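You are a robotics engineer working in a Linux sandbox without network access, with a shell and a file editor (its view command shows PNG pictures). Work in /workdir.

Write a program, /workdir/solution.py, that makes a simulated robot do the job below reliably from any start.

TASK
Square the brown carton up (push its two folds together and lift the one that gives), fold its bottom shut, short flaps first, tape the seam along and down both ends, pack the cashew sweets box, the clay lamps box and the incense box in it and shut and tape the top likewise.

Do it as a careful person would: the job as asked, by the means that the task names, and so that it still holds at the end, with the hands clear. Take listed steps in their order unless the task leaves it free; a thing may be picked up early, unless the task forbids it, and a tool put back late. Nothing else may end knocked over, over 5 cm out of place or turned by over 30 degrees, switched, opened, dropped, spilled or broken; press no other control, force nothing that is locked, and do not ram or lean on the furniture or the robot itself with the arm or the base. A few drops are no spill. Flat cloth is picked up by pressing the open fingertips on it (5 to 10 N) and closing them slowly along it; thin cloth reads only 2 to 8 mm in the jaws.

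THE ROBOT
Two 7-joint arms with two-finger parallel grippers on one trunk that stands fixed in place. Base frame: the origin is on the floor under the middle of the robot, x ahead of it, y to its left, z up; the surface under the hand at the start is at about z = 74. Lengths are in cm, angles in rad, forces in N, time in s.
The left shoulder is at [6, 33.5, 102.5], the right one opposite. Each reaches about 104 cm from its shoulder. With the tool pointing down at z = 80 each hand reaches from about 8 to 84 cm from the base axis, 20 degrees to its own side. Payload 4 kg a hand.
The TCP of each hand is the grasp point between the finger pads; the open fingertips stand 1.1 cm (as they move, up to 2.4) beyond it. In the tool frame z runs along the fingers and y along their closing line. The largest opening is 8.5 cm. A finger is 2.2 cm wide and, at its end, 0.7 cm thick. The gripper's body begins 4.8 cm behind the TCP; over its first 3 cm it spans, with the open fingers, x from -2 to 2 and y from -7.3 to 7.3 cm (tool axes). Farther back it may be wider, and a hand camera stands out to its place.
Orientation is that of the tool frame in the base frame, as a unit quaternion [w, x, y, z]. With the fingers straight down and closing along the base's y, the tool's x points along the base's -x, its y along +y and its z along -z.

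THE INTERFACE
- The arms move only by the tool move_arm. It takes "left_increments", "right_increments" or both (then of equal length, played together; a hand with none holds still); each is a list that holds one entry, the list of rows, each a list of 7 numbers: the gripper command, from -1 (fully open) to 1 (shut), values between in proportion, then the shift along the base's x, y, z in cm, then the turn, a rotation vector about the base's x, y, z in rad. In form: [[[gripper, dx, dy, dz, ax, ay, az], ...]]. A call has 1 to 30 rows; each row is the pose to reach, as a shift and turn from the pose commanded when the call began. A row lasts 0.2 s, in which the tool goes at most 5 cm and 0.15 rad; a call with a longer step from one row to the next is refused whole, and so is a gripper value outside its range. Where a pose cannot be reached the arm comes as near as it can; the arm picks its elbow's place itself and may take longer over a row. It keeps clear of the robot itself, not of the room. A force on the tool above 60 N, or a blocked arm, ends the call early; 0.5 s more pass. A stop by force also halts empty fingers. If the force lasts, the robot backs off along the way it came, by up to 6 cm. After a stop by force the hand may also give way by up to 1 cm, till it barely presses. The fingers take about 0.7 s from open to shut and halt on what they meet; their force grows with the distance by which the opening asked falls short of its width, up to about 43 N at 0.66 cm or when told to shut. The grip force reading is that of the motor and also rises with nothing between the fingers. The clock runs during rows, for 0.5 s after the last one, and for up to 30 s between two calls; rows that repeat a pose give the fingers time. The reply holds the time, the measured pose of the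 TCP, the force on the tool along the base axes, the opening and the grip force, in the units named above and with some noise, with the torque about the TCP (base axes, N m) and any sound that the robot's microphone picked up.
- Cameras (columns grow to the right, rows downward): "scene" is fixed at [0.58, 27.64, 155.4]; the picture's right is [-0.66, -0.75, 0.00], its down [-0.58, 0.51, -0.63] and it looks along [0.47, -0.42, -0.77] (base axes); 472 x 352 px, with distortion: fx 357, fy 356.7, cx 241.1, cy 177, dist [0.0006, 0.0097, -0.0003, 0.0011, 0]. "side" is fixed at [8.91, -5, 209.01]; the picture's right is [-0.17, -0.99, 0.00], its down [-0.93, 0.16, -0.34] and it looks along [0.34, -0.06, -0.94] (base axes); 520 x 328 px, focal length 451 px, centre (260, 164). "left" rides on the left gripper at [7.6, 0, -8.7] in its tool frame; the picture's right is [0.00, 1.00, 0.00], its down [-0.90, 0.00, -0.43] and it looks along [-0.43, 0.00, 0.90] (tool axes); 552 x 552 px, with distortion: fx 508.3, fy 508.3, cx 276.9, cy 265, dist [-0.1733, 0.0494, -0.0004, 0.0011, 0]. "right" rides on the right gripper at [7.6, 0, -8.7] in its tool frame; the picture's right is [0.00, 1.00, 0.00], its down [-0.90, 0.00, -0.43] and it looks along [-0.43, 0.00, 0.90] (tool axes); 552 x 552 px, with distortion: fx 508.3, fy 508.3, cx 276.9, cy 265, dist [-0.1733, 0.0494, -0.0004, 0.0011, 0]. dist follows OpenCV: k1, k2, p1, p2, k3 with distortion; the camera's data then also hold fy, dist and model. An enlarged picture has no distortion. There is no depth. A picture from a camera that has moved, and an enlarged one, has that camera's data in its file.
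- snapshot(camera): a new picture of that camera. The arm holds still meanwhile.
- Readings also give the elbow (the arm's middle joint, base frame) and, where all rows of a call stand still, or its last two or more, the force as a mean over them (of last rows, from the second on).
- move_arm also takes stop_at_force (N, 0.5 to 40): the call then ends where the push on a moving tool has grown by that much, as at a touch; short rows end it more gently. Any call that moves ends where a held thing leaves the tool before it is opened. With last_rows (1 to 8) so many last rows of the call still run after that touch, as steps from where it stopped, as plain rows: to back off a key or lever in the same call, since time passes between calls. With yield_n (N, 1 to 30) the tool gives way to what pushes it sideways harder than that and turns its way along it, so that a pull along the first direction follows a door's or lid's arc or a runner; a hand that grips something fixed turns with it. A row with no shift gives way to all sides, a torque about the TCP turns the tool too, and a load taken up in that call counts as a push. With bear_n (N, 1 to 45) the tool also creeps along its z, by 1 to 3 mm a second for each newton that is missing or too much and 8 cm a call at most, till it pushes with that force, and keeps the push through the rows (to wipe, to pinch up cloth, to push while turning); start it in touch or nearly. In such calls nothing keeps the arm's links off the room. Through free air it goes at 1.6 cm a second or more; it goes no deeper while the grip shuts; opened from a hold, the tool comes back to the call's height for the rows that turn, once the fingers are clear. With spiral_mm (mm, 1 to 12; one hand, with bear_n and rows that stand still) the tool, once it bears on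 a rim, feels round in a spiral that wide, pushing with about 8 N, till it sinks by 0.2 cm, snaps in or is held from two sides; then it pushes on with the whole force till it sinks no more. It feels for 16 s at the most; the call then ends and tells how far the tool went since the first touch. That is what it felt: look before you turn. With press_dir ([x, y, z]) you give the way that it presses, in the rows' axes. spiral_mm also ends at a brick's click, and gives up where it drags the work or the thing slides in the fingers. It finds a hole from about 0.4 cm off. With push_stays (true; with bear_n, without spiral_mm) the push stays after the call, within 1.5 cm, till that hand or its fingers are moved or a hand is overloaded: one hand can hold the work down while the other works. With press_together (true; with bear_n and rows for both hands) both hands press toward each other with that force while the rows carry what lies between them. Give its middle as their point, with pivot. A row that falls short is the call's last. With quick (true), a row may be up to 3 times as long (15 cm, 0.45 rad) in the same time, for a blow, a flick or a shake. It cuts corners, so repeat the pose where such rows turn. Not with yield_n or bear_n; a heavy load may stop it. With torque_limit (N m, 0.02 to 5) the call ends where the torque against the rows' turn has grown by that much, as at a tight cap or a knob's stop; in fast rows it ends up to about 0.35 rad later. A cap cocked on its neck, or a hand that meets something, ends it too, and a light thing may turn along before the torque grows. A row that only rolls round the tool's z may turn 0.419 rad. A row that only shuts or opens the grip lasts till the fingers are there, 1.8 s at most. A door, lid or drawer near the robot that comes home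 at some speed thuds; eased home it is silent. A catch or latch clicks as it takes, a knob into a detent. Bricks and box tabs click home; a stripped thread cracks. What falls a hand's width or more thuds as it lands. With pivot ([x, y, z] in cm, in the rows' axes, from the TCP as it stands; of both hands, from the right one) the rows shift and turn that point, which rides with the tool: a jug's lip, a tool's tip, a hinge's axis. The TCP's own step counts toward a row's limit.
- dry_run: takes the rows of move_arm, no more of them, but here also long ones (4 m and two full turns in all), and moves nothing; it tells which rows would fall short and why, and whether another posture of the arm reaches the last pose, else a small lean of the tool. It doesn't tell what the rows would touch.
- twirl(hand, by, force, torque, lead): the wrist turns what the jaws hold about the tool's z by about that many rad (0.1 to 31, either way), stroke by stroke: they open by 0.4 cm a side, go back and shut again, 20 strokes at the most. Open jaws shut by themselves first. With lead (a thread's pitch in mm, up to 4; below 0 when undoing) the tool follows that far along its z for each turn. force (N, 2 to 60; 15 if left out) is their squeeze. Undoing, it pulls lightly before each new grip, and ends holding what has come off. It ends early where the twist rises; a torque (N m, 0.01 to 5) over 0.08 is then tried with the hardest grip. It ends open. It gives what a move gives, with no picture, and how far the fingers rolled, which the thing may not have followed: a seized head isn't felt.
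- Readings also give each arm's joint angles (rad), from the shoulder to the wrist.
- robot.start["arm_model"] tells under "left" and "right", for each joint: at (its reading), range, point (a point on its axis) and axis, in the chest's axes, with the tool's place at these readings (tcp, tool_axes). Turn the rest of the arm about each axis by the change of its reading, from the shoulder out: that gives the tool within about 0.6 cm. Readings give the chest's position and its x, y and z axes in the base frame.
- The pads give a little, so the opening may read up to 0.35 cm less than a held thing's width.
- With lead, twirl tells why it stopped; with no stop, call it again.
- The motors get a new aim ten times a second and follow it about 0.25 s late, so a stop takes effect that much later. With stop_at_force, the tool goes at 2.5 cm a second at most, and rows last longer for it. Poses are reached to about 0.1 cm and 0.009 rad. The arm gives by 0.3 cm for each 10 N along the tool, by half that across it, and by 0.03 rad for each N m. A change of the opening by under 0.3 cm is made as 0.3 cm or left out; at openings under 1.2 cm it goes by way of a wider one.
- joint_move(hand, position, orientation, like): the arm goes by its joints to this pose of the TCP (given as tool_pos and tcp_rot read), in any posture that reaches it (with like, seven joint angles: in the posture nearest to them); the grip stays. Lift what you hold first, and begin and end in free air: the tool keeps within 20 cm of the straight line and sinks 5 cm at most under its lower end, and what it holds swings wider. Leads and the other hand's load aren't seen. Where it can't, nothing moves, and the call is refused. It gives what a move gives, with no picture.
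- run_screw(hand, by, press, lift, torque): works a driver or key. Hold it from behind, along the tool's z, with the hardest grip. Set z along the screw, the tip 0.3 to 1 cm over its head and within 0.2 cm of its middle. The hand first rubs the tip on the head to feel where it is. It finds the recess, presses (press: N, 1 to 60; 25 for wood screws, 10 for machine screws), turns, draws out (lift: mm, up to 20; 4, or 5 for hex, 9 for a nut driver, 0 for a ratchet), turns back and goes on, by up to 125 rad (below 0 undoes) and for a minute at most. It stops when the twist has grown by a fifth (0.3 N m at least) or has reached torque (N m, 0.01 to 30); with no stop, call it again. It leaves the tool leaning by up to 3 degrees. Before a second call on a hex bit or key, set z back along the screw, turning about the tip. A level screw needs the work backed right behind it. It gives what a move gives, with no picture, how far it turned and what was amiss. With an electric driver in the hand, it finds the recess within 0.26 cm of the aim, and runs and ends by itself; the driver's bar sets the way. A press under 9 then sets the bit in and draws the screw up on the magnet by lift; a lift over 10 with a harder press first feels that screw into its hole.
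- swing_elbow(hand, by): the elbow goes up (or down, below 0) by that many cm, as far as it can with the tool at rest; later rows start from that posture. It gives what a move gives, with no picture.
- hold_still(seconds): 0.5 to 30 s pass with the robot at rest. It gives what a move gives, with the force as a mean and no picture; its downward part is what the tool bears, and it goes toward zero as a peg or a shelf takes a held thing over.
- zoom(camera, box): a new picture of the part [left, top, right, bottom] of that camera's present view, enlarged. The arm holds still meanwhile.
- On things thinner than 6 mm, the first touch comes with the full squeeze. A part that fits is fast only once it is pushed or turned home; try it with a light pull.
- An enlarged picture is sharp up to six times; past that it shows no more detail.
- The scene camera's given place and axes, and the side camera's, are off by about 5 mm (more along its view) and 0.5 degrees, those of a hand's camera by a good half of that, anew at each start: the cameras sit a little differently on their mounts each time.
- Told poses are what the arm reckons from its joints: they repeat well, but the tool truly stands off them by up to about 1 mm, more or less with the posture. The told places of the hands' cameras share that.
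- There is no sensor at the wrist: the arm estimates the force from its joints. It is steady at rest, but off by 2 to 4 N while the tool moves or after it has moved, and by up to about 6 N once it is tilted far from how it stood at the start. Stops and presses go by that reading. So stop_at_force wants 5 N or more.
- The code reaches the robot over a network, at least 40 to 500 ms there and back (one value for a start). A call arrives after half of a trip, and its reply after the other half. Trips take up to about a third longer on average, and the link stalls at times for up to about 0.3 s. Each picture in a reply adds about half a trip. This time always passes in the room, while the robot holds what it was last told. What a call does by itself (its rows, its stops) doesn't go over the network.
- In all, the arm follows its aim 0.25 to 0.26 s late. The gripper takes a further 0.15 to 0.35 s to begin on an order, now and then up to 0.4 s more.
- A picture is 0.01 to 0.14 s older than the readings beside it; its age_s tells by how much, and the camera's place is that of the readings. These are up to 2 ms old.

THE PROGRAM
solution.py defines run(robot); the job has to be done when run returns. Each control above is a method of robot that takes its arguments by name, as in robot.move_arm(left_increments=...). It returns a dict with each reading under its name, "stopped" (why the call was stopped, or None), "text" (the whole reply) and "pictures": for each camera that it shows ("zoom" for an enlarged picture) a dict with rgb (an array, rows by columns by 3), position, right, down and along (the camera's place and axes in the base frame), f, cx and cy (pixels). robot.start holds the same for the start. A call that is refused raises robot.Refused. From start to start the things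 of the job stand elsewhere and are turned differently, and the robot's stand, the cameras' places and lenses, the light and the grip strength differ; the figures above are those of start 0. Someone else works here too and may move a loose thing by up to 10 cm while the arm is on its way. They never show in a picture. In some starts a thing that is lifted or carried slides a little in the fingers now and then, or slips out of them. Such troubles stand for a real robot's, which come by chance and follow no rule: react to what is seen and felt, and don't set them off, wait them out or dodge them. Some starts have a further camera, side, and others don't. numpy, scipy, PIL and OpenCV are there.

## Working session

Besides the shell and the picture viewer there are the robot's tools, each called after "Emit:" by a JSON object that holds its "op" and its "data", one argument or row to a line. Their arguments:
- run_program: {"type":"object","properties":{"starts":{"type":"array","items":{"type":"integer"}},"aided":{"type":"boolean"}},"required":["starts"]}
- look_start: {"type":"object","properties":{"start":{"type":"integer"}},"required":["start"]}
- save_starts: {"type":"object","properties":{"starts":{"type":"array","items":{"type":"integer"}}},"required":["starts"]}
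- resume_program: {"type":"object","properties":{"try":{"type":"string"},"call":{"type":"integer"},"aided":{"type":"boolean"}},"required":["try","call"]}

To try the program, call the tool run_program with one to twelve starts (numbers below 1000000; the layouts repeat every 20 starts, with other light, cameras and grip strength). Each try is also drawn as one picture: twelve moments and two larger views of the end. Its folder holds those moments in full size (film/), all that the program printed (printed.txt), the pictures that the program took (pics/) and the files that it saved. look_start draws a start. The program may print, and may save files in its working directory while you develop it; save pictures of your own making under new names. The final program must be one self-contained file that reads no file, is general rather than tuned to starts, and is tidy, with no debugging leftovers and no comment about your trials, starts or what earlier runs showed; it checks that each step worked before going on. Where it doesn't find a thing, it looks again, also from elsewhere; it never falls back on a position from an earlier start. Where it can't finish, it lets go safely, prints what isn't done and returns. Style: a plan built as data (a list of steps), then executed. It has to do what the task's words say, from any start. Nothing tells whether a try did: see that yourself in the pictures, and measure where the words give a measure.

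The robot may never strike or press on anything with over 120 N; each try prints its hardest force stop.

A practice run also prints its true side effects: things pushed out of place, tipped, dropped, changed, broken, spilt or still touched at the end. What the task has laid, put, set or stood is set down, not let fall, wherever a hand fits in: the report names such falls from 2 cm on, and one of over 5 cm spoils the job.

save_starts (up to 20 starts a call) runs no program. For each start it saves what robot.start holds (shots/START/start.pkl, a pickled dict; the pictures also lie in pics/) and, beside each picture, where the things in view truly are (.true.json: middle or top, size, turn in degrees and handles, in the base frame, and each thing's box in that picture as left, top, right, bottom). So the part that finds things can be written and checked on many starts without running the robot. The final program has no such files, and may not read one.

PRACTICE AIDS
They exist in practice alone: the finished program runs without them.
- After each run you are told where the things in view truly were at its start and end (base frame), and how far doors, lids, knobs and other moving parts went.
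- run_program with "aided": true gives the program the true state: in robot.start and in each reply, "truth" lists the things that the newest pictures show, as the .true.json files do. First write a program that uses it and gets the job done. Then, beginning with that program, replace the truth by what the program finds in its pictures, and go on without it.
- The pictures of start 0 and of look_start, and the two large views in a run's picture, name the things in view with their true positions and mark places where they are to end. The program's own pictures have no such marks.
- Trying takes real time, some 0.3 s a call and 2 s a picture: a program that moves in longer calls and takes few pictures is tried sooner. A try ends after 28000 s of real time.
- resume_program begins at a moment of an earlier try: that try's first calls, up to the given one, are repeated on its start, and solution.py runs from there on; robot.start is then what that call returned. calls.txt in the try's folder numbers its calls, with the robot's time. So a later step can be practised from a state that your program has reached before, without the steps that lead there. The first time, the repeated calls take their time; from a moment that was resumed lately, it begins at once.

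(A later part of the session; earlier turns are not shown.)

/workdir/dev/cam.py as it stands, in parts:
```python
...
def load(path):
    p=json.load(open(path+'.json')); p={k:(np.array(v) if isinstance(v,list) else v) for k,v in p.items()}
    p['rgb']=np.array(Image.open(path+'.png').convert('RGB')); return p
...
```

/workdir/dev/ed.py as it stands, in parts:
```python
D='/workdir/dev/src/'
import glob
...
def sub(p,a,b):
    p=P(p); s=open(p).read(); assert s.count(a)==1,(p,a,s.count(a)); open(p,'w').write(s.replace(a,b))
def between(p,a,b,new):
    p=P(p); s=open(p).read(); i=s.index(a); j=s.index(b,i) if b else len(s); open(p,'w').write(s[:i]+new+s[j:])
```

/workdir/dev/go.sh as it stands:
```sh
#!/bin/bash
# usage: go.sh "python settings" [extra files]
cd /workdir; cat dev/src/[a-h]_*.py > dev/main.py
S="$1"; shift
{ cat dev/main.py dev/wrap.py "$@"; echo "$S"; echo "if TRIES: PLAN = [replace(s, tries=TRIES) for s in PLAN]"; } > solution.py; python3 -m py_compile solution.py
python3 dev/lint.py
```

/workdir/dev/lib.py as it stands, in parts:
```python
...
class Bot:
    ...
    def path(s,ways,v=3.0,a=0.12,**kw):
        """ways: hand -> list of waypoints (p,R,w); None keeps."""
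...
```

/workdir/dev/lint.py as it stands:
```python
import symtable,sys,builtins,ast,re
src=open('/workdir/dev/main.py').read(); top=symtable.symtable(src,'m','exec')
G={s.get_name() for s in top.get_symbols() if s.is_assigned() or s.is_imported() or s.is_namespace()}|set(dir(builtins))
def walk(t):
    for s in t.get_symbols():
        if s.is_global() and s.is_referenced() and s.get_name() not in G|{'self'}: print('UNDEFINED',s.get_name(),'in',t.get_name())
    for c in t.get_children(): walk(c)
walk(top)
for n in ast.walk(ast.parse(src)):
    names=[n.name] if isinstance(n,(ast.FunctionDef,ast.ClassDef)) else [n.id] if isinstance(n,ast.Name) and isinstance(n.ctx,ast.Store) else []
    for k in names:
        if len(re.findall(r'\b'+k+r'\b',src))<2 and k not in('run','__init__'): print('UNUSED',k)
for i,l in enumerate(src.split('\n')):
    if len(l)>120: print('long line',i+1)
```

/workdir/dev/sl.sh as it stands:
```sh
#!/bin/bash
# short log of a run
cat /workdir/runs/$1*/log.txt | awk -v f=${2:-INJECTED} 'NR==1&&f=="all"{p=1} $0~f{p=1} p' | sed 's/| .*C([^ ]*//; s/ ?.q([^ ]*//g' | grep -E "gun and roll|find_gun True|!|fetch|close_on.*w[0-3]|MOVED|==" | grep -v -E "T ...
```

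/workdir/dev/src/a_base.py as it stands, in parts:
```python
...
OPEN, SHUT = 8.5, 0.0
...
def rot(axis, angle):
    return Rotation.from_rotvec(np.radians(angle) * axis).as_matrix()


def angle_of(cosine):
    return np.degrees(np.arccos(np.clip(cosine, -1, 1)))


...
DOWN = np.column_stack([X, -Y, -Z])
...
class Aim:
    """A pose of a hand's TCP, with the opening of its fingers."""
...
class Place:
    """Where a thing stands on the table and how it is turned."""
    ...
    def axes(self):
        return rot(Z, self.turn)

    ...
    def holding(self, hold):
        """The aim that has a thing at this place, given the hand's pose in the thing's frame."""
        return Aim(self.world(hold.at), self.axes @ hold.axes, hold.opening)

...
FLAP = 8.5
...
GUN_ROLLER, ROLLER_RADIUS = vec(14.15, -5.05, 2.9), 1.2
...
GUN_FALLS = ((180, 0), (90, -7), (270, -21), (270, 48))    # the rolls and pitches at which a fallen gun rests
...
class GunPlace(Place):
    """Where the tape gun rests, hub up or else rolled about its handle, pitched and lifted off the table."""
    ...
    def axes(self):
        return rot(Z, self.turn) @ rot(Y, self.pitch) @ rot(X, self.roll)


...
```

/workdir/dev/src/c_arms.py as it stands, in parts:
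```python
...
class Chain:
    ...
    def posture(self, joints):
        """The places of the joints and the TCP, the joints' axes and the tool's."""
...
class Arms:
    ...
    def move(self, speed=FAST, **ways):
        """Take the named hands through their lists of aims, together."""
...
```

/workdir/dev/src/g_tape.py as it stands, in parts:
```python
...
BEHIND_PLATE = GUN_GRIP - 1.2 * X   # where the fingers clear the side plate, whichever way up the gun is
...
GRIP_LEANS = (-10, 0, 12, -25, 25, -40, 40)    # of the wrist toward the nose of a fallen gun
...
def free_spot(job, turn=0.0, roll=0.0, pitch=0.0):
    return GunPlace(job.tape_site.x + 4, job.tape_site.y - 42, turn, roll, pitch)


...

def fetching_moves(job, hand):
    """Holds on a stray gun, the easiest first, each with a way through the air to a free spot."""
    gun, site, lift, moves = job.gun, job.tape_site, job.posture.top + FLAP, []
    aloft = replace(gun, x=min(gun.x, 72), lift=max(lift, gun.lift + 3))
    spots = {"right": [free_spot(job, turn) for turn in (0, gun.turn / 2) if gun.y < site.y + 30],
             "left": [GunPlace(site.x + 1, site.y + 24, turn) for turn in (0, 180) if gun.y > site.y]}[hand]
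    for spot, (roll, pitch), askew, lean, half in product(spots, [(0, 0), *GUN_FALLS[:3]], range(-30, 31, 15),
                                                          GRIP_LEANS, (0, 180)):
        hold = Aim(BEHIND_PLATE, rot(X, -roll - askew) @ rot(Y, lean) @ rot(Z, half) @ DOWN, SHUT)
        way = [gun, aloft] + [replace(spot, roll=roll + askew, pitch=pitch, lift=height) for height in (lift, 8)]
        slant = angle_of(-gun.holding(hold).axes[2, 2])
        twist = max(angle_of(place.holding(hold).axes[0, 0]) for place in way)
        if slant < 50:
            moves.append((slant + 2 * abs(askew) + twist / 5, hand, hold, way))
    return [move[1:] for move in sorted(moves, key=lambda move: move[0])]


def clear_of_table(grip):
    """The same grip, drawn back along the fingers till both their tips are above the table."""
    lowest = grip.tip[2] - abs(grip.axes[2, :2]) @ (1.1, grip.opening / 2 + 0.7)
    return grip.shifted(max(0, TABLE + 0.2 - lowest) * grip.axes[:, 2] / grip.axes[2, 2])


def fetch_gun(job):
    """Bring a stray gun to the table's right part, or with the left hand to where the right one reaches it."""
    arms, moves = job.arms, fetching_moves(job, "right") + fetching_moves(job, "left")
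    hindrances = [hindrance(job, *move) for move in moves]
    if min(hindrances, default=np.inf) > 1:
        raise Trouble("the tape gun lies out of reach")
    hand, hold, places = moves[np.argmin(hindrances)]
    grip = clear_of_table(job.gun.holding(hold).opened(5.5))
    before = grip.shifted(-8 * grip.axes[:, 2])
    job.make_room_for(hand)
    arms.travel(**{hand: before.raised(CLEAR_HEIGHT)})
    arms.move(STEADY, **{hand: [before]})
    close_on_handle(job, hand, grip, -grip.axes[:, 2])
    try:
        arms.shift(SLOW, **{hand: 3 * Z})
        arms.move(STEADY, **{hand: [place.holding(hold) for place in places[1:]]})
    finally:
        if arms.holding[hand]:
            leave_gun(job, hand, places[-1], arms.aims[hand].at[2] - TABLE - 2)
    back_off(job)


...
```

```bash
cd /workdir && cat dev/src/c_arms.py dev/src/d_job.py
```

```text
# ---------------------------------------------------------------- moving

FAST, STEADY, SLOW, CREEP = 23.0, 11.0, 4.0, 1.6    # cm a second
ROW_TIME, ROW_TURN, MOST_ROWS = 0.2, 0.14, 30
SIDE_STIFFNESS, DOWN_STIFFNESS = 15.0, 22.0         # N for each cm that a hand is held back
EASY_JOINTS = (0.0, 0.5, 0.0, 1.4, 0.0, 1.3, 0.0)
LEFT_SHOULDER = vec(6, 33.5, 102.5)
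UPPER_ARM, FOREARM, HAND_LENGTH = 42.1, 31.4, 31.0
CLEAR_HEIGHT = 30.0
TOUCHED = "as much as was asked"


def to_wrist(hand, aim):
    return aim.at - HAND_LENGTH * aim.axes[:, 2] - LEFT_SHOULDER * (1, SIDES[hand], 1)


def overreach(hand, aim):
    """By how many cm a wrist is too near its shoulder or too far, or tens of degrees too bent or twisted."""
    line = to_wrist(hand, aim)
    distance = np.linalg.norm(line)
    dip = angle_of((distance ** 2 + FOREARM ** 2 - UPPER_ARM ** 2) / (2 * distance * FOREARM))
    bend = angle_of(rot(unit(np.cross(Z, line)), dip) @ unit(line) @ aim.axes[:, 2])
    twist = angle_of(unit(line[:2]) @ unit(aim.axes[:2, 0]))
    return max(26.5 - distance, distance - 70, (bend - 95) / 10, (twist - 160) / 10)


class Chain:
    """An arm's joints, to foresee where its elbow goes."""

    def __init__(self, model, chest):
        self.zero, self.axes = vec(*model["at"]), np.array(model["axis"])
        self.points = np.array([*model["point"], model["tcp"]]) + chest
        self.tool_axes = np.transpose(model["tool_axes"])

    def posture(self, joints):
        """The places of the joints and the TCP, the joints' axes and the tool's."""
        turn, points, axes = np.eye(3), [self.points[0]], []
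        turns = Rotation.from_rotvec((joints - self.zero)[:, None] * self.axes).as_matrix()
        for own, axis, link in zip(turns, self.axes, np.diff(self.points, axis=0)):
            turn = turn @ own
            points.append(points[-1] + turn @ link)
            axes.append(turn @ axis)
        return np.array(points), np.array(axes), turn @ self.tool_axes

    def reaching(self, joints, aim):
        """The nearest joint angles that put the tool at a nearby aim."""
        for _ in range(2):
            points, axes, tool = self.posture(joints)
            slopes = np.hstack([np.cross(axes, points[7] - points[:7]) / 30, axes])
            error = np.r_[(aim.at - points[7]) / 30, turn_between(tool, aim.axes)]
            joints = joints + slopes @ np.linalg.solve(slopes.T @ slopes + 1e-4 * np.eye(6), error)
        return joints

    def elbow_astray(self, joints):
        """By how many degrees the elbow has swung too far from straight up; on the right it has more room."""
        shoulder, elbow, wrist = self.posture(joints)[0][[1, 3, 5]]
        side = unit(np.cross(Z, wrist - shoulder))
        swing = angle_of(side @ unit(np.cross(elbow - shoulder, wrist - shoulder)))
        return swing - np.interp(elbow[1], [-50, -35], [65, 26])


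def is_wound(joints):
    return joints[5] < 0 or max(abs(joints[[0, 2, 4]])) > 2.0 or abs(joints[6]) > 3.0


class Arms:
    """Both arms, driven by absolute aims, with their elbows kept up and so off the room's walls."""

    def __init__(self, robot):
        self.robot, self.reading = robot, robot.start
        self.chains = {hand: Chain(robot.start["arm_model"][hand], robot.start["chest position"]) for hand in SIDES}
        self.aims = {hand: self.pose(hand).opened(OPEN) for hand in SIDES}
        self.holding = dict.fromkeys(SIDES)
        self.sounds = []

    def joints(self, hand):
        return vec(*self.reading[hand + "_joint angles"])

    def pose(self, hand):
        axes = Rotation.from_quat(np.roll(self.reading[hand + "_tcp_rot"], -1)).as_matrix()
        return Aim(vec(*self.reading[hand + "_tool_pos"]), axes, self.reading[hand + "_width"])

    def force(self, hand):
        return vec(*self.reading[hand + "_contact_force"])

    def squeeze(self, leftward):
        """How hard the two hands press toward each other."""
        return (self.force("left") - self.force("right")) @ leftward / 2

    def is_at(self, hand, aim):
        return np.linalg.norm(aim.at - self.aims[hand].at) < 2.5 and not is_wound(self.joints(hand))

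    def wait(self, seconds):
        self._note(self.robot.hold_still(seconds=seconds))

    def raise_elbow(self, hand):
        self._note(self.robot.swing_elbow(hand=hand, by=30))

    def move(self, speed=FAST, **ways):
        """Take the named hands through their lists of aims, together."""
        count = max(map(len, ways.values()))
        stages = [{hand: way[min(k, len(way) - 1)] for hand, way in ways.items()} for k in range(count)]
        while stages:
            rows = self._rows(stages, speed)
            count = min(self._rows_with_elbow_up(hand, rows[:MOST_ROWS]) for hand in ways)
            stages = rows[self._play(rows[:count]):]

    def travel(self, **aims):
        """Go near these aims through free air; an arm whose wrist would end flipped or wound up goes by its joints."""
        if all(self.is_at(hand, aim) for hand, aim in aims.items()):
            return
        for hand, aim in aims.items():
            *_, joints = self._foreseen(hand, self._rows([{hand: aim}], FAST))
            if is_wound(joints):
                self._unwind(hand, aim.raised(CLEAR_HEIGHT))
        self.move(**{hand: [aim] for hand, aim in aims.items()})

    def move_both(self, speed, way):
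        """The same, with each hand's aims given as a function of its side."""
        self.move(speed, **{hand: way(side) for hand, side in SIDES.items()})

    def shift(self, speed, **shifts):
        self.move(speed, **{hand: [self.aims[hand].shifted(by)] for hand, by in shifts.items()})

    def grip(self, hand, opening):
        self._play([{hand: self.aims[hand].opened(opening)}])

    def touch(self, force=7.0, **shifts):
        """Shift the named hands till one of them meets something; tells whether one did."""
        goals = {hand: self.aims[hand].shifted(by) for hand, by in shifts.items()}
        length = max(np.linalg.norm(by) for by in shifts.values())
        self._play(self._rows([goals], max(2.5, length / 5)), stop_at_force=force)
        if TOUCHED not in (self.reading["stopped"] or ""):
            return False
        self.aims.update({hand: self.pose(hand).opened(goal.opening) for hand, goal in goals.items()})
        return True

    def _unwind(self, hand, aim):
        self.move(**{hand: [self.aims[hand].raised(CLEAR_HEIGHT)]})
        orientation = np.roll(Rotation.from_matrix(aim.axes).as_quat(), 1)
        try:
            self._note(self.robot.joint_move(hand=hand, position=aim.at.tolist(), orientation=orientation.tolist(),
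                                             like=list(EASY_JOINTS)))
            self.aims[hand] = self.pose(hand).opened(self.aims[hand].opening)
        except self.robot.Refused:
            if self.joints(hand)[5] < 0:
                self._unflip(hand)

    def _unflip(self, hand):
        """Swing a wrist that is bent backward through its straight position, high above the table."""
        aim = self.aims[hand]
        self.move(**{hand: [aim.raised(2 * CLEAR_HEIGHT + HAND_LENGTH * aim.axes[2, 2])]})
        for goal in (-0.2, 0.5):
            *inner, bend, roll = self.joints(hand)
            postures = [self.chains[hand].posture(vec(*inner, step, roll)) for step in sweep(bend, goal, 0.13)]
            self.move(**{hand: [Aim(points[7], axes, aim.opening) for points, _, axes in postures]})

    def _rows(self, stages, speed):
        rows, last = [], self.aims
        for stage in stages:
            legs = {hand: (aim.at - last[hand].at, turn_between(last[hand].axes, aim.axes))
                    for hand, aim in stage.items()}
            count = max(max(np.linalg.norm(shift) / (speed * ROW_TIME), np.linalg.norm(turn) / ROW_TURN, 1)
                        for shift, turn in legs.values())
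            for part in sweep(0, 1, 1.001 / count):
                rows.append({hand: Aim(last[hand].at + part * shift,
                                       Rotation.from_rotvec(part * turn).as_matrix() @ last[hand].axes,
                                       stage[hand].opening) for hand, (shift, turn) in legs.items()})
            last = stage
        return rows

    def _rows_with_elbow_up(self, hand, rows):
        """Raise an elbow that has swung out; gives how many of the rows it then stays up for."""
        chain = self.chains[hand]
        if chain.elbow_astray(self.joints(hand)) > -8:
            self.raise_elbow(hand)
        limit = max(0, chain.elbow_astray(self.joints(hand)) + 8)
        for count, joints in enumerate(self._foreseen(hand, rows)):
            if count > 1 and chain.elbow_astray(joints) > limit:
                return count
        return len(rows)

    def _foreseen(self, hand, rows):
        joints = self.joints(hand)
        for row in rows:
            joints = self.chains[hand].reaching(joints, row[hand])
            yield joints

    def _play(self, rows, **options):
        """Run rows as one call; gives how many of them are done."""
        for hand in rows[0]:
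            start = self.aims[hand]
            options[hand + "_increments"] = [[
                [float(value) for value in (np.clip(1 - 2 * aim.opening / OPEN, -1, 1), *(aim.at - start.at),
                                            *turn_between(start.axes, aim.axes))]
                for aim in (row[hand] for row in rows)]]
        self._note(self.robot.move_arm(**options))
        self.aims.update(rows[-1])
        stop, text = self.reading["stopped"] or "", self.reading["text"]
        for hand, aim in self.aims.items():
            if "now the measured one" in text or f"{hand} hand out of reach" in text:
                self.aims[hand] = self.pose(hand).opened(aim.opening)
        lost = re.search(r"row (\d+) \((\w+) hand\): the held thing left", text)
        if lost and self.holding[lost[2]]:
            thing, self.holding[lost[2]] = self.holding[lost[2]], None
            raise Trouble(f"the {thing} slipped out of the fingers")
        if lost:
            return int(lost[1]) - 1
        if stop and TOUCHED not in stop:
            raise Trouble(stop)
        for hand, aim in rows[-1].items():
            if np.linalg.norm(self.aims[hand].at - aim.at) > 2.0 and not stop:
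                raise Trouble(f"the {hand} hand cannot reach")
        return len(rows)

    def _note(self, reading):
        self.reading = reading
        for line in re.findall(r"heard: (.*)", reading["text"]):
            self.sounds += re.findall(r"\w+", line)


# ---------------------------------------------------------------- what is known of the work

NEAREST = 18.0    # the table is not used any nearer to the trunk
PLACE_SPREAD = (5, 5, 20)
UNFOLDED, TENTED, CLOSED = (0, 0, 0, 0), (88, 88, 50, 50), (90, 90, 90, 90)
FLAP_SPREADS = {UNFOLDED: (15, 3, 3, 3, 3), TENTED: (2, 20, 20, 12, 12), CLOSED: (2, 1, 1, 1, 1)}
BOX_SPOTS = [Place(52, 16), Place(42, 8), Place(60, 6), Place(52, 26), Place(48, -8)]
GUN_SPOTS = [Place(48, -55), Place(58, -62), Place(40, -62), Place(52, -42)]
STRAY_SPOTS = [Place(68, -16), Place(74, 16), Place(48, 10), Place(70, -44), Place(46, -44)]
GUN_SIDE = -30.0    # a gun that lies farther left is fetched back over the carton
CARTON_SPOTS = [Place(48, -20), Place(54, -12), Place(42, -12), Place(50, -28)]


def overlook(place, side, apart=20):
    return looking(vec(56, place.y + side * apart, TABLE + 53), place.origin + 14 * Z)


def above(place, height):
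    return looking(place.origin + height * Z, place.origin, place.axes[:, 0])


def outlooks(hand, place):
    """Three aims within a hand's reach from which its camera sees a place."""
    ahead, aside = place.x - LEFT_SHOULDER[0], place.y - SIDES[hand] * LEFT_SHOULDER[1]
    spot, back = replace(place, turn=np.degrees(np.arctan2(aside, ahead))), max(0, np.hypot(ahead, aside) - 66)
    return [looking(spot.world(eye - back * X), spot.world(6 * Z - 0.6 * back * X), spot.axes[:, 0])
            for eye in (vec(5, 0, 50), vec(-7, 14, 48), vec(-7, -14, 48))]


@dataclass(frozen=True)
class Box:
    place: Place
    size: tuple

    def footprint(self, margin=0.0):
        length, width, _ = self.size
        return self.place.world(box_block((length + 2 * margin, width + 2 * margin, 0)))[[0, 2, 6, 4]]

    def corners(self, margin=0.0):
        return self.footprint(margin)[:, :2]

    def nears(self, other, margin):
        return cv2.intersectConvexConvex(np.float32(self.corners(margin)), np.float32(other.corners()))[0] > 0


class Job:
    """The robot, and what it has seen of the table and the things on it."""

    def __init__(self, robot):
        self.robot, self.arms, self.cameras = robot, Arms(robot), {}
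        self.near_edge = self.left_edge = self.site = self.tape_site = None
        self.carton = self.posture = self.flaps = self.skew = self.folds = None
        self.gun = self.gun_home = self.tape_ends = None
        self.boxes, self.packed, self.holds, self.tape_efforts = {}, {}, {}, Counter()
        self.gun_is_astray = False    # whether it is propped up on something, or lies past the carton
        self.settled = set()          # the boxes that are not to be taken from the carton again

    def view(self, hand):
        picture = self.robot.snapshot(camera=hand)["pictures"][hand]
        if hand not in self.cameras:
            grey = table_colour(picture)
            self.cameras[hand] = grey, mount_error(View(picture, grey, np.zeros(3)), self.arms.pose(hand))
        return View(picture, *self.cameras[hand])

    def views_from(self, **aims):
        self.arms.travel(**aims)
        return [self.view(hand) for hand in aims]

    def carton_views(self):
        """Views of the carton by the free hands: where it was last, then from other spots."""
        hands = [hand for hand in SIDES if not self.arms.holding[hand]]
        for spot in filter(None, [self.carton] + CARTON_SPOTS):
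            yield self.views_from(**{hand: overlook(spot, SIDES[hand]) for hand in hands})

    def see_flat_carton(self):
        for views in self.carton_views():
            guesses = [(x, y, turn + 90) for x, y, turn in views[0].blobs("carton", 1, 300, 1)]
            values, match = best_fit(views, "carton", standing([FLAT_CARTON]), guesses, PLACE_SPREAD)
            if match > 0.62:
                ways_round = [Place(*values[:2], wrapped(values[2] + half)) for half in (0, 180)]
                self.carton = min(ways_round, key=lambda place: slit_brightness(views, place))
                return
        raise Trouble("the flat carton is not to be seen")

    def find_carton(self, views, states):
        """Look for the squared carton in these views, in one of these states of its posture and flaps."""
        fits = {}
        for posture, flaps in states:
            spots = [(self.carton.x, self.carton.y)]
            spots += [blob[:2] for blob in views[0].blobs("carton", 1.3 * posture.waist, 200, 1)]
            skews = (0, -30, -60) if posture == TUBE else (0,)
            guesses = [(*spot, self.carton.turn, skew, *flaps) for spot, skew in product(spots, skews)]
            fits[posture, flaps] = best_fit(views, "carton", posture.shape, guesses, PLACE_SPREAD + FLAP_SPREADS[flaps])
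        state = max(fits, key=lambda state: fits[state][1])
        values, match = fits[state]
        if match > 0.6:
            self.carton, self.skew, self.folds = Place(*values[:3]), values[3], values[4:]
            self.posture, self.flaps = state
        return match > 0.6

    def see_carton(self, *states):
        """Find the squared carton in its last state or one of these; gives the views that show it."""
        for views in self.carton_views():
            if self.find_carton(views, {*states, (self.posture, self.flaps)} - {(None, None)}):
                return views
        raise Trouble("the carton does not rest as it should")

    def find_box(self, name, views):
        """Look for a box on the table in these views, lying flat or on its long side."""
        length, width, height = BOXES[name]
        guesses = list(views[0].blobs(name, height / 2, 12, 1.5))
        guesses += [astuple(self.boxes[name].place)] if name in self.boxes else []
        fits = [(size, *best_fit(views, name, standing([box_block(size)]), guesses, PLACE_SPREAD))
                for size in ((length, width, height), (length, height, width))]
        size, values, match = max(fits, key=lambda found: found[2] + 0.15 * (found[0][1] == width))
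        if match > 0.55:
            self.boxes[name] = Box(Place(*values[:2], wrapped(values[2] + 20, 180) - 20), size)
        return match > 0.55

    def see_boxes(self, names):
        missing, known = set(names), [box.place for box in self.boxes.values()]
        for spot in sorted(BOX_SPOTS, key=lambda spot: any(abs(spot.y - place.y) > 24 for place in known)):
            views = self.views_from(left=above(spot, 62))
            missing = {name for name in missing if not self.find_box(name, views)}
            if not missing:
                return
        raise Trouble(f"not to be seen: {', '.join(sorted(missing))}")

    def find_gun(self, views):
        guesses = [(x, y, turn + half) for x, y, turn in views[0].blobs("tape gun", 5, 25, 4) for half in (0, 180)]
        fits = {(0, 0): best_fit(views, "tape gun", standing([GUN_HUB, GUN_HANDLE]), guesses, PLACE_SPREAD)}
        if fits[0, 0][1] < 0.8:
            fits.update({fall: fit_fallen_gun(views, *fall) for fall in GUN_FALLS})
        last = self.gun and (self.gun.roll, self.gun.pitch)
        rest = max(fits, key=lambda rest: fits[rest][1] + 0.08 * (rest == last))
        values, match = fits[rest]
        found = match > 0.6 and values[1] < GUN_SIDE
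        if found:
            self.gun, self.gun_is_astray = GunPlace(*values[:2], wrapped(values[2]), *rest), False
        return found

    def gun_views(self):
        """Views of the table's right part, each followed by a closer one of what is red in it."""
        for spot in GUN_SPOTS:
            views = self.views_from(right=above(spot, 56))
            yield views
            for blob in list(views[0].blobs("tape gun", 3, 10, 4))[:1]:
                closer = looking(Place(*blob).origin + vec(0, 15, 48), Place(*blob).origin)
                if overreach("right", closer) < 0:
                    yield self.views_from(right=closer)

    def make_room_for(self, hand):
        other, spot = ("right", GUN_SPOTS[0]) if hand == "left" else ("left", Place(50, 32))
        self.arms.travel(**{other: above(spot, 56)})

    def views_round(self, place):
        hand = "left" if place.y > 0 else "right"
        self.make_room_for(hand)
        for aim in outlooks(hand, place):
            yield from self.views_from(**{hand: aim})

    def see_gun(self):
        """Find the gun on the table's right part, or else anywhere within reach; gives a view that shows it."""
        self.make_room_for("right")
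        for views in self.gun_views():
            if self.find_gun(views):
                return views[0]
        for spot in STRAY_SPOTS:
            reds = [Place(*blob) for blob in next(self.views_round(spot)).blobs("tape gun", 6, 10, 2)]
            for red in [red for red in reds if all(red.distance(box.place) > 6 for box in self.boxes.values())][:1]:
                views = list(self.views_round(red))
                values, match = fit_stray_gun(views)
                if match > 0.5:
                    self.gun, self.gun_is_astray = gun_by_handle(*values), True
                    return views[0]
        raise Trouble("the tape gun is not to be seen")


def gun_by_handle(x, y, height, turn, roll, pitch):
    """The gun's place, given the middle of its bare handle."""
    x, y, lift = vec(x, y, TABLE + height) - GunPlace(0, 0, turn, roll, pitch).world(GUN_UNDERSIDE[0].mean(0))
    return GunPlace(x, y, wrapped(turn), roll, pitch, lift)


def fit_stray_gun(views):
    """Fit the gun in any pose: first its handle, then all of it, turned about the handle in each way."""
    def shape(*parts):
        return lambda values: [gun_by_handle(*values).world(part) for part in parts]

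    guesses = [(x, y, height, turn, 45, pitch) for height, pitch in product((3, 9, 15, 21), (0, -40, 40))
               for x, y, turn in views[0].blobs("tape gun", height, 8, 0)]
    values, match = best_fit(views, "tape gun", shape(GUN_UNDERSIDE[0]), guesses, (5, 5, 5, 20, 20, 20))
    if match < 0.4:
        return values, 0.0
    *middle, turn, _, pitch = values
    guesses = [(*middle, turn + half, roll, way * pitch)
               for (half, way), roll in product(((0, 1), (180, -1)), range(0, 360, 45))]
    return best_fit(views, "tape gun and roll", shape(GUN_HANDLE, GUN_ROLL), guesses, (2, 2, 1, 5, 20, 5))


def fit_fallen_gun(views, roll, pitch):
    """Fit those coloured parts of the gun that its side plate leaves bare; each of them has to show."""
    def shape(values):
        return [GunPlace(*values, roll, pitch).world(part) for part in parts]

    view, colour = views[0], "tape gun and roll"
    parts = GUN_UNDERSIDE if roll == 180 else [GUN_HANDLE, GUN_ROLL, GUN_TAPE, GUN_NOSE]
    handle = GunPlace(0, 0, 0, roll, pitch).world(parts[0].mean(0))
    fits = [(None, 0.0)]
    for (x, y, turn), half in product(view.blobs("tape gun", handle[2] - TABLE, 15, 0), (0, 180)):
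        guess = (*Place(x, y, turn + half).world(-handle)[:2], turn + half)
        values, match = fit(views, colour, shape, guess, PLACE_SPREAD)
        shares = [sample(view.masks[colour], view.pixels((part + part.mean(0)) / 2)).mean() for part in shape(values)]
        if min(shares) > 0.4:
            fits.append((values, match))
    return max(fits, key=lambda result: result[1])


def slit_brightness(views, place):
    """How bright the flat carton is where the slits between its upper flaps should be."""
    grid = block(np.r_[-12:-6:0.5, 6:12:0.5], FOLD - END_WALL + np.arange(-1, 1.1, 0.1), [1.0]).reshape(24, -1, 3)
    return sum(sample(view.rgb[..., 0], view.pixels(place.world(grid))).min(1).mean() for view in views)


def survey(job):
    """Find the things and the table's edges, and choose where to work."""
    arms, ways = job.arms, {}
    for (hand, side), first in zip(SIDES.items(), (above(BOX_SPOTS[0], 62), above(GUN_SPOTS[0], 56))):
        chain = arms.chains[hand]
        unwound = chain.posture(chain.zero * (1, 1, 1, 1, 1, 1, 0.5))[2]
        ways[hand] = [Aim(vec(45, side * 30, TABLE + 40), unwound, OPEN), first]
    arms.move(**ways)
    job.see_boxes(BOXES)
    leftmost = max(box.corners()[:, 1].max() for box in job.boxes.values())
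    view, = job.views_from(left=above(max(BOX_SPOTS, key=lambda spot: spot.y), 62))
    job.left_edge = leftmost + first_edge(view, vec(view.eye[0] + 8, leftmost, TABLE), Y, 30, 0.06)
    view = job.see_gun()
    job.near_edge = max(NEAREST, job.gun.x - first_edge(view, vec(job.gun.x, view.eye[1], TABLE), -X, 40, 0.3))
    job.see_flat_carton()
    job.site = Place(np.clip(45, job.near_edge + 13, job.near_edge + 20), max(-10, job.gun.y + 43))
    job.tape_site = Place(np.clip(47, job.near_edge + 11, job.near_edge + 25), max(-18, job.gun.y + 28), -55)
```

```bash
cd /workdir && cat > /tmp/e.py <<'EOF'
import sys; sys.path.insert(0,'/workdir/dev')
from ed import *
between('g', 'def fetching_moves(job, hand):', 'def clear_of_table(grip):', '''def fetching_moves(job, hand):
    """Holds on a stray gun, the easiest first, each with a way through the air to a free spot.

    The gun may swing nose down till its handle meets the palm; a way across the carton is higher by that much.
    """
    gun, site, moves = job.gun, job.tape_site, []
    spots = {"right": [free_spot(job)] if gun.y < site.y + 30 else [],
             "left": [GunPlace(site.x + 1, site.y + 26)] if gun.y > site.y else []}[hand]
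    crosses = hand == "right" and gun.y > site.y + 12
    for spot, turn, (roll, pitch), askew, lean, half in product(spots, (0, gun.turn / 2), [(0, 0), *GUN_FALLS[:3]],
                                                                range(-30, 31, 15), GRIP_LEANS, (0, 180)):
        hold = Aim(BEHIND_PLATE, rot(X, -roll - askew) @ rot(Y, lean) @ rot(Z, half) @ DOWN, SHUT)
        lift = job.posture.top + FLAP + crosses * (GUN_ROLLER - BEHIND_PLATE)[0] * np.sin(np.radians(45 + lean))
        way = [gun, replace(gun, x=min(gun.x, 72), lift=max(lift, gun.lift + 3))]
        way += [GunPlace(spot.x, spot.y, turn, roll + askew, pitch, height) for height in (lift, 8)]
        slant = angle_of(-gun.holding(hold).axes[2, 2])
        twist = max(angle_of(place.holding(hold).axes[0, 0]) for place in way)
        if slant < 50:
            moves.append((slant + 2 * abs(askew) + twist / 5, hand, hold, way))
    return [move[1:] for move in sorted(moves, key=lambda move: move[0])]


''')
EOF
cat dev/ed.py; python3 /tmp/e.py; grep -n "free_spot" dev/src/*.py; sed -n '/^def fetching_moves/,/^def fetch_gun/p' dev/src/g_tape.py
```

```text
D='/workdir/dev/src/'
import glob
def P(p): return glob.glob(D+p+'_*.py')[0] if len(p)==1 else p
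def sub(p,a,b):
    p=P(p); s=open(p).read(); assert s.count(a)==1,(p,a,s.count(a)); open(p,'w').write(s.replace(a,b))
def between(p,a,b,new):
    p=P(p); s=open(p).read(); i=s.index(a); j=s.index(b,i) if b else len(s); open(p,'w').write(s[:i]+new+s[j:])
dev/src/g_tape.py:80:def free_spot(job, turn=0.0, roll=0.0, pitch=0.0):
dev/src/g_tape.py:86:    gun, spot = job.gun, free_spot(job, pitch=job.gun.pitch)
dev/src/g_tape.py:137:    spots = {"right": [free_spot(job)] if gun.y < site.y + 30 else [],
dev/src/g_tape.py:241:    job.gun_home = job.gun_home or free_spot(job)
def fetching_moves(job, hand):
    """Holds on a stray gun, the easiest first, each with a way through the air to a free spot.

    The gun may swing nose down till its handle meets the palm; a way across the carton is higher by that much.
    """
    gun, site, moves = job.gun, job.tape_site, []
    spots = {"right": [free_spot(job)] if gun.y < site.y + 30 else [],
             "left": [GunPlace(site.x + 1, site.y + 26)] if gun.y > site.y else []}[hand]
    crosses = hand == "right" and gun.y > site.y + 12
    for spot, turn, (roll, pitch), askew, lean, half in product(spots, (0, gun.turn / 2), [(0, 0), *GUN_FALLS[:3]],
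                                                                range(-30, 31, 15), GRIP_LEANS, (0, 180)):
        hold = Aim(BEHIND_PLATE, rot(X, -roll - askew) @ rot(Y, lean) @ rot(Z, half) @ DOWN, SHUT)
        lift = job.posture.top + FLAP + crosses * (GUN_ROLLER - BEHIND_PLATE)[0] * np.sin(np.radians(45 + lean))
        way = [gun, replace(gun, x=min(gun.x, 72), lift=max(lift, gun.lift + 3))]
        way += [GunPlace(spot.x, spot.y, turn, roll + askew, pitch, height) for height in (lift, 8)]
        slant = angle_of(-gun.holding(hold).axes[2, 2])
        twist = max(angle_of(place.holding(hold).axes[0, 0]) for place in way)
        if slant < 50:
            moves.append((slant + 2 * abs(askew) + twist / 5, hand, hold, way))
    return [move[1:] for move in sorted(moves, key=lambda move: move[0])]


def clear_of_table(grip):
    """The same grip, drawn back along the fingers till both their tips are above the table."""
    lowest = grip.tip[2] - abs(grip.axes[2, :2]) @ (1.1, grip.opening / 2 + 0.7)
    return grip.shifted(max(0, TABLE + 0.2 - lowest) * grip.axes[:, 2] / grip.axes[2, 2])


def fetch_gun(job):
```

```bash
cd /workdir && cat > /tmp/e.py <<'EOF'
import sys; sys.path.insert(0,'/workdir/dev')
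from ed import *
sub('g', '''def free_spot(job, turn=0.0, roll=0.0, pitch=0.0):
    return GunPlace(job.tape_site.x + 4, job.tape_site.y - 42, turn, roll, pitch)''', '''def free_spot(job):
    return GunPlace(job.tape_site.x + 4, job.tape_site.y - 42)''')
sub('g', 'free_spot(job, pitch=job.gun.pitch)', 'replace(free_spot(job), pitch=job.gun.pitch)')
sub('g', '''    spots = {"right": [free_spot(job)] if gun.y < site.y + 30 else [],
             "left": [GunPlace(site.x + 1, site.y + 26)] if gun.y > site.y else []}[hand]
    crosses = hand == "right" and gun.y > site.y + 12
    for spot, turn, (roll, pitch), askew, lean, half in product(spots, (0, gun.turn / 2), [(0, 0), *GUN_FALLS[:3]],
                                                                range(-30, 31, 15), GRIP_LEANS, (0, 180)):
''', '''    spot = free_spot(job) if hand == "right" else Place(site.x + 1, site.y + 28)
    crosses = hand == "right" and gun.y > site.y + 12
    for turn, (roll, pitch), askew, lean, half in product((0, gun.turn / 2), [(0, 0), *GUN_FALLS[:3]],
                                                          range(-30, 31, 15), GRIP_LEANS, (0, 180)):
''')
sub('g', '''    arms, moves = job.arms, fetching_moves(job, "right") + fetching_moves(job, "left")
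''', '''    arms, aside = job.arms, job.gun.y - job.tape_site.y
    moves = [move for hand in ["right"] * int(aside < 33) + ["left"] * int(aside > 0)
             for move in fetching_moves(job, hand)]
''')
EOF
python3 /tmp/e.py; python3 - <<'EOF'
import sys; sys.path.insert(0,'/workdir/dev')
from ed import *
sub('g', '''    arms, aside = job.arms, job.gun.y - job.tape_site.y
    moves = [move for hand in ["right"] * int(aside < 33) + ["left"] * int(aside > 0)
             for move in fetching_moves(job, hand)]
''', '''    arms, aside = job.arms, job.gun.y - job.tape_site.y
    hands = [hand for hand, is_near in (("right", aside < 33), ("left", aside > 0)) if is_near]
    moves = [move for hand in hands for move in fetching_moves(job, hand)]
''')
EOF
dev/go.sh "LAST=8; RESUME='auto'; TRIES=2" dev/x_stray.py
```

```text
(no output)
```

Emit:
{"op": "resume_program", "data": {
  "try": "096_start26",
  "call": 163,
  "aided": true
}}

```text
start 26: the program ran to its end; ended at 507 s after 118 calls; force stops 0; side effects: gift tape gun is still touched; picture: runs/100_start26/film.png
truly, at the start (base frame, cm): brown carton middle [42.8, -15.0, 74.2], turned -64.0 degrees; cashew sweets box middle [35.2, 16.2, 75.7], turned 87.0 degrees; brown carton inside top [38.8, -16.9, 82.8], turned -64.0 degrees; clay lamps box middle [44.3, 9.7, 75.9], turned -92.0 degrees; incense box middle [57.4, 11.8, 75.2], turned 20.0 degrees; brown carton back wall middle [50.1, -30.3, 75.2], turned to 178.0 degrees (shut 90.0, open 0.0); brown carton back top flap middle [58.6, -26.2, 75.2], turned to 0.0 degrees (shut 90.0, open 0.0); brown carton right wall middle [51.7, -33.5, 74.5], turned to 2.0 degrees (shut 90.0, open 0.0); brown carton back bottom flap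 middle [41.7, -34.3, 75.2], turned to 0.0 degrees (shut 90.0, open 0.0); brown carton right top flap middle [59.8, -29.6, 74.5], turned to -0.0 degrees (shut 90.0, open 0.0); brown carton left wall middle [41.3, -11.8, 74.9], turned to 2.0 degrees (shut 90.0, open 0.0); brown carton front top flap middle [51.3, -10.9, 74.2], turned to 0.0 degrees (shut 90.0, open 0.0); brown carton left top flap middle [49.4, -7.9, 74.9], turned to 0.0 degrees (shut 90.0, open 0.0); brown carton right bottom flap middle [43.5, -37.3, 74.5], turned to -0.0 degrees (shut 90.0, open 0.0); brown carton front bottom flap middle [34.3, -19.0, 74.2], turned to 0.0 degrees (shut 90.0, open 0.0); brown carton left bottom flap middle [33.2, -15.7, 74.9], turned to 0.0 degrees (shut 90.0, open 0.0)
truly, at the end (base frame, cm): brown carton middle [42.6, -10.2, 87.6], turned -149.0 degrees; cashew sweets box middle [42.6, 25.0, 75.7], turned 180.0 degrees; brown carton inside top [47.0, -17.6, 92.1], turned -149.0 degrees; clay lamps box middle [44.1, 35.5, 75.9], turned 0.0 degrees; incense box middle [62.1, 20.6, 75.2], turned -100.0 degrees; red tape gun middle [51.3, -48.8, 94.4], turned 14.0 degrees; brown carton front bottom flap middle [44.3, -13.1, 95.4], turned to 52.1 degrees (shut 90.0, open 0.0); brown carton back wall middle [51.3, -25.2, 87.6], turned to 90.7 degrees (shut 90.0, open 0.0); brown carton back bottom flap middle [49.5, -22.3, 95.4], turned to 52.2 degrees (shut 90.0, open 0.0); brown carton left bottom flap middle [53.7, -13.6, 92.5], turned to 87.9 degrees (shut 90.0, open 0.0); brown carton right bottom flap middle [40.2, -21.7, 92.5], turned to 87.9 degrees (shut 90.0, open 0.0); brown carton right wall middle [36.5, -23.9, 87.6], turned to 89.3 degrees (shut 90.0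, open 0.0); brown carton back top flap middle [51.3, -25.2, 78.3], turned to -0.3 degrees (shut 90.0, open 0.0); brown carton left wall middle [57.4, -11.5, 87.6], turned to 89.3 degrees (shut 90.0, open 0.0); brown carton right top flap middle [36.4, -23.9, 78.7], turned to -0.0 degrees (shut 90.0, open 0.0); brown carton left top flap middle [57.5, -11.5, 78.7], turned to -0.5 degrees (shut 90.0, open 0.0)
truly, parts that move: brown carton back wall turns from 90 (shut) to 0 (open) degrees: 178 at the start, 90.7 to 178 on the way, 90.7 at the end; brown carton back top flap turns from 90 (shut) to 0 (open) degrees: 0 at the start, -0.3 to 0 on the way, -0.3 at the end; brown carton right wall turns from 90 (shut) to 0 (open) degrees: 2 at the start, 2 to 89.3 on the way, 89.3 at the end; brown carton back bottom flap turns from 90 (shut) to 0 (open) degrees: 0 at the start, 0 to 52.2 on the way, 52.2 at the end; brown carton right top flap turns from 90 (shut) to 0 (open) degrees: -0 at the start, -0 to -0 on the way, -0 at the end; brown carton left wall turns from 90 (shut) to 0 (open) degrees: 2 at the start, 2 to 89.3 on the way, 89.3 at the end; brown carton front top flap turns from 90 (shut) to 0 (open) degrees: 0 at the start, 0 to 1.5 on the way, 1.5 at the end; brown carton left top flap turns from 90 (shut) to 0 (open) degrees: 0 at the start, -0.5 to 0 on the way, -0.5 at the end
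/workdir/dev/st_096_start26.pkl
done to step 8, call 281, 506.9 s
```

```bash
cd /workdir && dev/sl.sh 100 all; for r in 097_start39 098_start21; do head -c 300 runs/$r/log.txt; echo; done; python3 - <<'EOF'
import pickle,glob,sys
sys.path.insert(0,'/workdir')
import __main__
exec(open('/workdir/dev/main.py').read())
for f in sorted(glob.glob('/workdir/dev/st_*.pkl')):
    try: print(f, pickle.load(open(f,'rb'))[2])
    except Exception as e: print(f, e)
EOF
```

```text
== 8 take the tape gun for the bottom
      fit tape gun and roll (79.2,26.7,2.6,-144.2,351.1,-9.5) 0.93
187 318s fetch_gun:1700 L(74.0,26.5,84.8)F(-0,-0,0)w5.5 
190 324s close_on_handle:1601 L(76.1,24.5,77.4)F(-0,2,1)w3.6 
191 327s fetch_gun:1703 L(76.0,24.5,80.4)F(-1,1,-3)w2.2 
192 334s fetch_gun:1704 L(46.2,16.0,99.0)F(-2,-0,-4)w2.2 
193 335s fetch_gun:1704 L(46.2,15.9,88.4)F(-0,0,-1)w2.2 
      fit tape gun and roll (44.8,20.0,4.9,289.3,-7.4,3.6) 0.75
216 377s fetch_gun:1700 L(47.2,16.2,86.6)F(-1,-1,-1)w5.5 
219 382s close_on_handle:1601 L(46.1,16.3,78.7)F(-1,0,2)w2.2 
220 384s fetch_gun:1703 L(46.1,16.4,81.7)F(-1,-0,-5)w2.2 
221 391s fetch_gun:1704 L(41.8,8.3,85.3)F(-0,-0,-1)w2.2 
      fit tape gun and roll (38.0,8.4,2.8,1.0,0.2,-1.5) 0.90
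252 446s fetch_gun:1700 R(38.5,8.5,84.1)F(1,-0,-3)w5.5 
255 451s close_on_handle:1601 R(42.0,8.6,76.9)F(3,-1,-2)w2.2 
256 452s fetch_gun:1703 R(42.0,8.6,79.9)F(1,1,-6)w2.2 
257 459s fetch_gun:1704 R(43.2,-24.4,111.3)F(1,2,-4)w2.2 
258 466s fetch_gun:1704 R(44.8,-61.6,85.1)F(1,1,-8)w2.2 
   seen find_gun True (50.6,-60.3,2.2)0,0 err(0.02,0.04,0.2)
   seen find_gun True (50.6,-60.2,2.3)0,0 err(-0.02,0.06,0.3)
275 495s close_on_handle:1601 R(45.6,-62.1,77.3)F(-2,0,-2)w2.2 
== 8 take the tape gun for the bottom
145 266s travel:564 R(39.0,-56.5,100.8)F(0,1,0)w8.5 | bbf=52 fbf=51.9 lbf=87.6 lw=89.7 rbf=87.6 C(39.0,-10.2,87.6)-149,90
146 pic right
      fit tape gun None 0.00
      fit fallen (180, 0) None 0.00
      fit fallen (90, -7) None 0.00
      fit fallen (270, -2
== 8 take the tape gun for the bottom
145 263s travel:564 R(44.1,-56.6,100.9)F(1,-2,0)w8.5 | bbf=52.1 fbf=52 lbf=87.6 lw=89.7 rbf=87.7 C(42.5,-10.3,87.6)-148,90
146 pic right
      fit tape gun None 0.00
      fit fallen (180, 0) None 0.00
      fit fallen (90, -7) None 0.00
      fit fallen (270, -
/workdir/dev/st_096_start20.pkl 145
/workdir/dev/st_096_start21.pkl 144
/workdir/dev/st_096_start22.pkl 148
/workdir/dev/st_096_start23.pkl 144
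/workdir/dev/st_096_start25.pkl 143
/workdir/dev/st_096_start26.pkl 163
/workdir/dev/st_096_start29.pkl 146
/workdir/dev/st_096_start32.pkl 133
/workdir/dev/st_096_start39.pkl 144
```

Emit:
{"op": "resume_program", "data": {
  "try": "096_start20",
  "call": 145,
  "aided": true
}}

```text
start 20: the program ran to its end; ended at 314 s after 45 calls; force stops 0; side effects: none; picture: runs/101_start20/film.png
truly, at the start (base frame, cm): brown carton middle [47.0, -16.0, 74.2], turned -76.0 degrees; cashew sweets box middle [37.5, 16.9, 75.7], turned -133.0 degrees; brown carton inside top [42.7, -17.1, 82.8], turned -76.0 degrees; clay lamps box middle [51.1, 7.3, 75.9], turned 71.0 degrees; incense box middle [65.8, 12.4, 75.2], turned 57.0 degrees; brown carton back wall middle [51.0, -32.5, 75.2], turned to 178.0 degrees (shut 90.0, open 0.0); brown carton back bottom flap middle [41.9, -34.8, 75.2], turned to 0.0 degrees (shut 90.0, open 0.0); brown carton left top flap middle [54.9, -10.5, 74.9], turned to 0.0 degrees (shut 90.0, open 0.0); brown carton back top flap middle [60.2, -30.3, 75.2], turned to 0.0 degrees (shut 90.0, open 0.0); brown carton front bottom flap middle [37.9, -18.3, 74.2], turned to 0.0 degrees (shut 90.0, open 0.0); brown carton left wall middle [46.2, -12.6, 74.9], turned to 2.0 degrees (shut 90.0, open 0.0); brown carton left bottom flap middle [37.4, -14.7, 74.9], turned to 0.0 degrees (shut 90.0, open 0.0); brown carton front top flap middle [56.1, -13.8, 74.2], turned to 0.0 degrees (shut 90.0, open 0.0); red tape gun middle [48.9, -60.6, 76.9], turned 10.0 degrees
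truly, at the end (base frame, cm): cashew sweets box middle [41.8, 22.0, 75.7], turned -180.0 degrees; brown carton inside top [47.1, -17.7, 92.1], turned -149.0 degrees; clay lamps box middle [55.4, 24.9, 75.9], turned 90.0 degrees; incense box middle [65.7, 18.9, 75.2], turned -90.0 degrees; brown carton left bottom flap middle [53.8, -13.7, 92.5], turned to 87.7 degrees (shut 90.0, open 0.0); brown carton front bottom flap middle [44.3, -13.3, 95.4], turned to 52.1 degrees (shut 90.0, open 0.0); brown carton left wall middle [57.5, -11.4, 87.6], turned to 89.6 degrees (shut 90.0, open 0.0); brown carton back bottom flap middle [49.8, -22.3, 95.4], turned to 52.1 degrees (shut 90.0, open 0.0); brown carton left top flap middle [57.5, -11.4, 78.7], turned to -0.5 degrees (shut 90.0, open 0.0); brown carton back wall middle [51.5, -25.2, 87.6], turned to 90.4 degrees (shut 90.0, open 0.0); brown carton front top flap middle [42.6, -10.4, 78.3], turned to 1.2 degrees (shut 90.0, open 0.0); red tape gun middle [88.7, 5.7, 76.7], turned -164.0 degrees; brown carton right wall middle [36.7, -24.1, 87.6], turned to 89.6 degrees (shut 90.0, open 0.0)
truly, parts that move: brown carton back wall turns from 90 (shut) to 0 (open) degrees: 178 at the start, 45.5 to 178 on the way, 90.4 at the end; brown carton back bottom flap turns from 90 (shut) to 0 (open) degrees: 0 at the start, -1.5 to 90.3 on the way, 52.1 at the end; brown carton left top flap turns from 90 (shut) to 0 (open) degrees: 0 at the start, -0.5 to 0 on the way, -0.5 at the end; brown carton back top flap turns from 90 (shut) to 0 (open) degrees: 0 at the start, -0.2 to 2.7 on the way, 0 at the end; brown carton front bottom flap turns from 90 (shut) to 0 (open) degrees: 0 at the start, -3.4 to 90.3 on the way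, 52.1 at the end; brown carton left wall turns from 90 (shut) to 0 (open) degrees: 2 at the start, 2 to 134.5 on the way, 89.6 at the end; brown carton left bottom flap turns from 90 (shut) to 0 (open) degrees: 0 at the start, 0 to 94.2 on the way, 87.7 at the end; brown carton front top flap turns from 90 (shut) to 0 (open) degrees: 0 at the start, -0.7 to 1.7 on the way, 1.2 at the end
/workdir/dev/st_096_start20.pkl
take the tape gun for the bottom: the tape gun lies out of reach
take the tape gun for the bottom: the tape gun lies out of reach
FAILED step 8 take the tape gun for the bottom at call 190, 314.1 s
```

Emit:
{"op": "resume_program", "data": {
  "try": "096_start22",
  "call": 148,
  "aided": true
}}

```text
start 22: the program ran to its end; ended at 440 s after 59 calls; force stops 0; side effects: none; picture: runs/102_start22/film.png
truly, at the start (base frame, cm): brown carton middle [45.9, -14.9, 74.2], turned -92.0 degrees; cashew sweets box middle [41.8, 14.9, 75.7], turned -55.0 degrees; brown carton inside top [41.5, -14.7, 82.8], turned -92.0 degrees; clay lamps box middle [57.6, 9.3, 75.9], turned -94.0 degrees; incense box middle [73.8, 2.5, 75.2], turned -87.0 degrees; brown carton back wall middle [45.4, -31.8, 75.2], turned to 178.0 degrees (shut 90.0, open 0.0); brown carton back top flap middle [54.8, -32.1, 75.2], turned to 0.0 degrees (shut 90.0, open 0.0); brown carton back bottom flap middle [36.0, -31.6, 75.2], turned to 0.0 degrees (shut 90.0, open 0.0); brown carton front top flap middle [55.3, -15.1, 74.2], turned to 0.0 degrees (shut 90.0, open 0.0); brown carton left wall middle [46.0, -11.3, 74.9], turned to 2.0 degrees (shut 90.0, open 0.0); brown carton left top flap middle [55.0, -11.6, 74.9], turned to 0.0 degrees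 (shut 90.0, open 0.0); brown carton front bottom flap middle [36.5, -14.6, 74.2], turned to 0.0 degrees (shut 90.0, open 0.0); brown carton left bottom flap middle [37.0, -11.1, 74.9], turned to 0.0 degrees (shut 90.0, open 0.0); red tape gun middle [53.9, -55.6, 76.9], turned 10.0 degrees
truly, at the end (base frame, cm): brown carton middle [42.3, -10.5, 87.6], turned -147.0 degrees; cashew sweets box middle [41.9, 22.0, 75.7], turned 0.0 degrees; brown carton inside top [46.9, -17.8, 92.1], turned -147.0 degrees; clay lamps box middle [59.9, 22.0, 75.9], turned 0.0 degrees; incense box middle [69.0, 31.0, 75.2], turned 0.0 degrees; brown carton back bottom flap middle [49.8, -22.2, 95.4], turned to 52.1 degrees (shut 90.0, open 0.0); brown carton right bottom flap middle [40.3, -22.0, 92.5], turned to 87.4 degrees (shut 90.0, open 0.0); brown carton back wall middle [51.6, -25.1, 87.6], turned to 90.1 degrees (shut 90.0, open 0.0); brown carton right wall middle [36.7, -24.3, 87.6], turned to 89.9 degrees (shut 90.0, open 0.0); brown carton front bottom flap middle [44.1, -13.3, 95.4], turned to 52.1 degrees (shut 90.0, open 0.0); brown carton left bottom flap middle [53.6, -13.5, 92.5], turned to 87.4 degrees (shut 90.0, open 0.0); brown carton back top flap middle [51.6, -25.1, 78.3], turned to 0.3 degrees (shut 90.0, open 0.0); brown carton right top flap middle [36.7, -24.3, 78.7], turned to -0.0 degrees (shut 90.0, open 0.0); brown carton left wall middle [57.2, -11.2, 87.6], turned to 89.9 degrees (shut 90.0, open 0.0)
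truly, parts that move: brown carton back wall turns from 90 (shut) to 0 (open) degrees: 178 at the start, 45.9 to 178 on the way, 90.1 at the end; brown carton back top flap turns from 90 (shut) to 0 (open) degrees: 0 at the start, -0.1 to 2.6 on the way, 0.3 at the end; brown carton back bottom flap turns from 90 (shut) to 0 (open) degrees: 0 at the start, -1.5 to 90.3 on the way, 52.1 at the end; brown carton front top flap turns from 90 (shut) to 0 (open) degrees: 0 at the start, -0.2 to 2.3 on the way, 1.5 at the end; brown carton left wall turns from 90 (shut) to 0 (open) degrees: 2 at the start, 2 to 134.1 on the way, 89.9 at the end; brown carton left top flap turns from 90 (shut) to 0 (open) degrees: 0 at the start, 0 to 1.4 on the way, 1.4 at the end; brown carton front bottom flap turns from 90 (shut) to 0 (open) degrees: 0 at the start, -3.5 to 90.3 on the way, 52.1 at the end; brown carton left bottom flap turns from 90 (shut) to 0 (open) degrees: 0 at the start, 0 to 95.5 on the way, 87.4 at the end
/workdir/dev/st_096_start22.pkl
take the tape gun for the bottom: the tape gun is not to be seen
take the tape gun for the bottom: the tape gun is not to be seen
FAILED step 8 take the tape gun for the bottom at call 207, 439.6 s
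```

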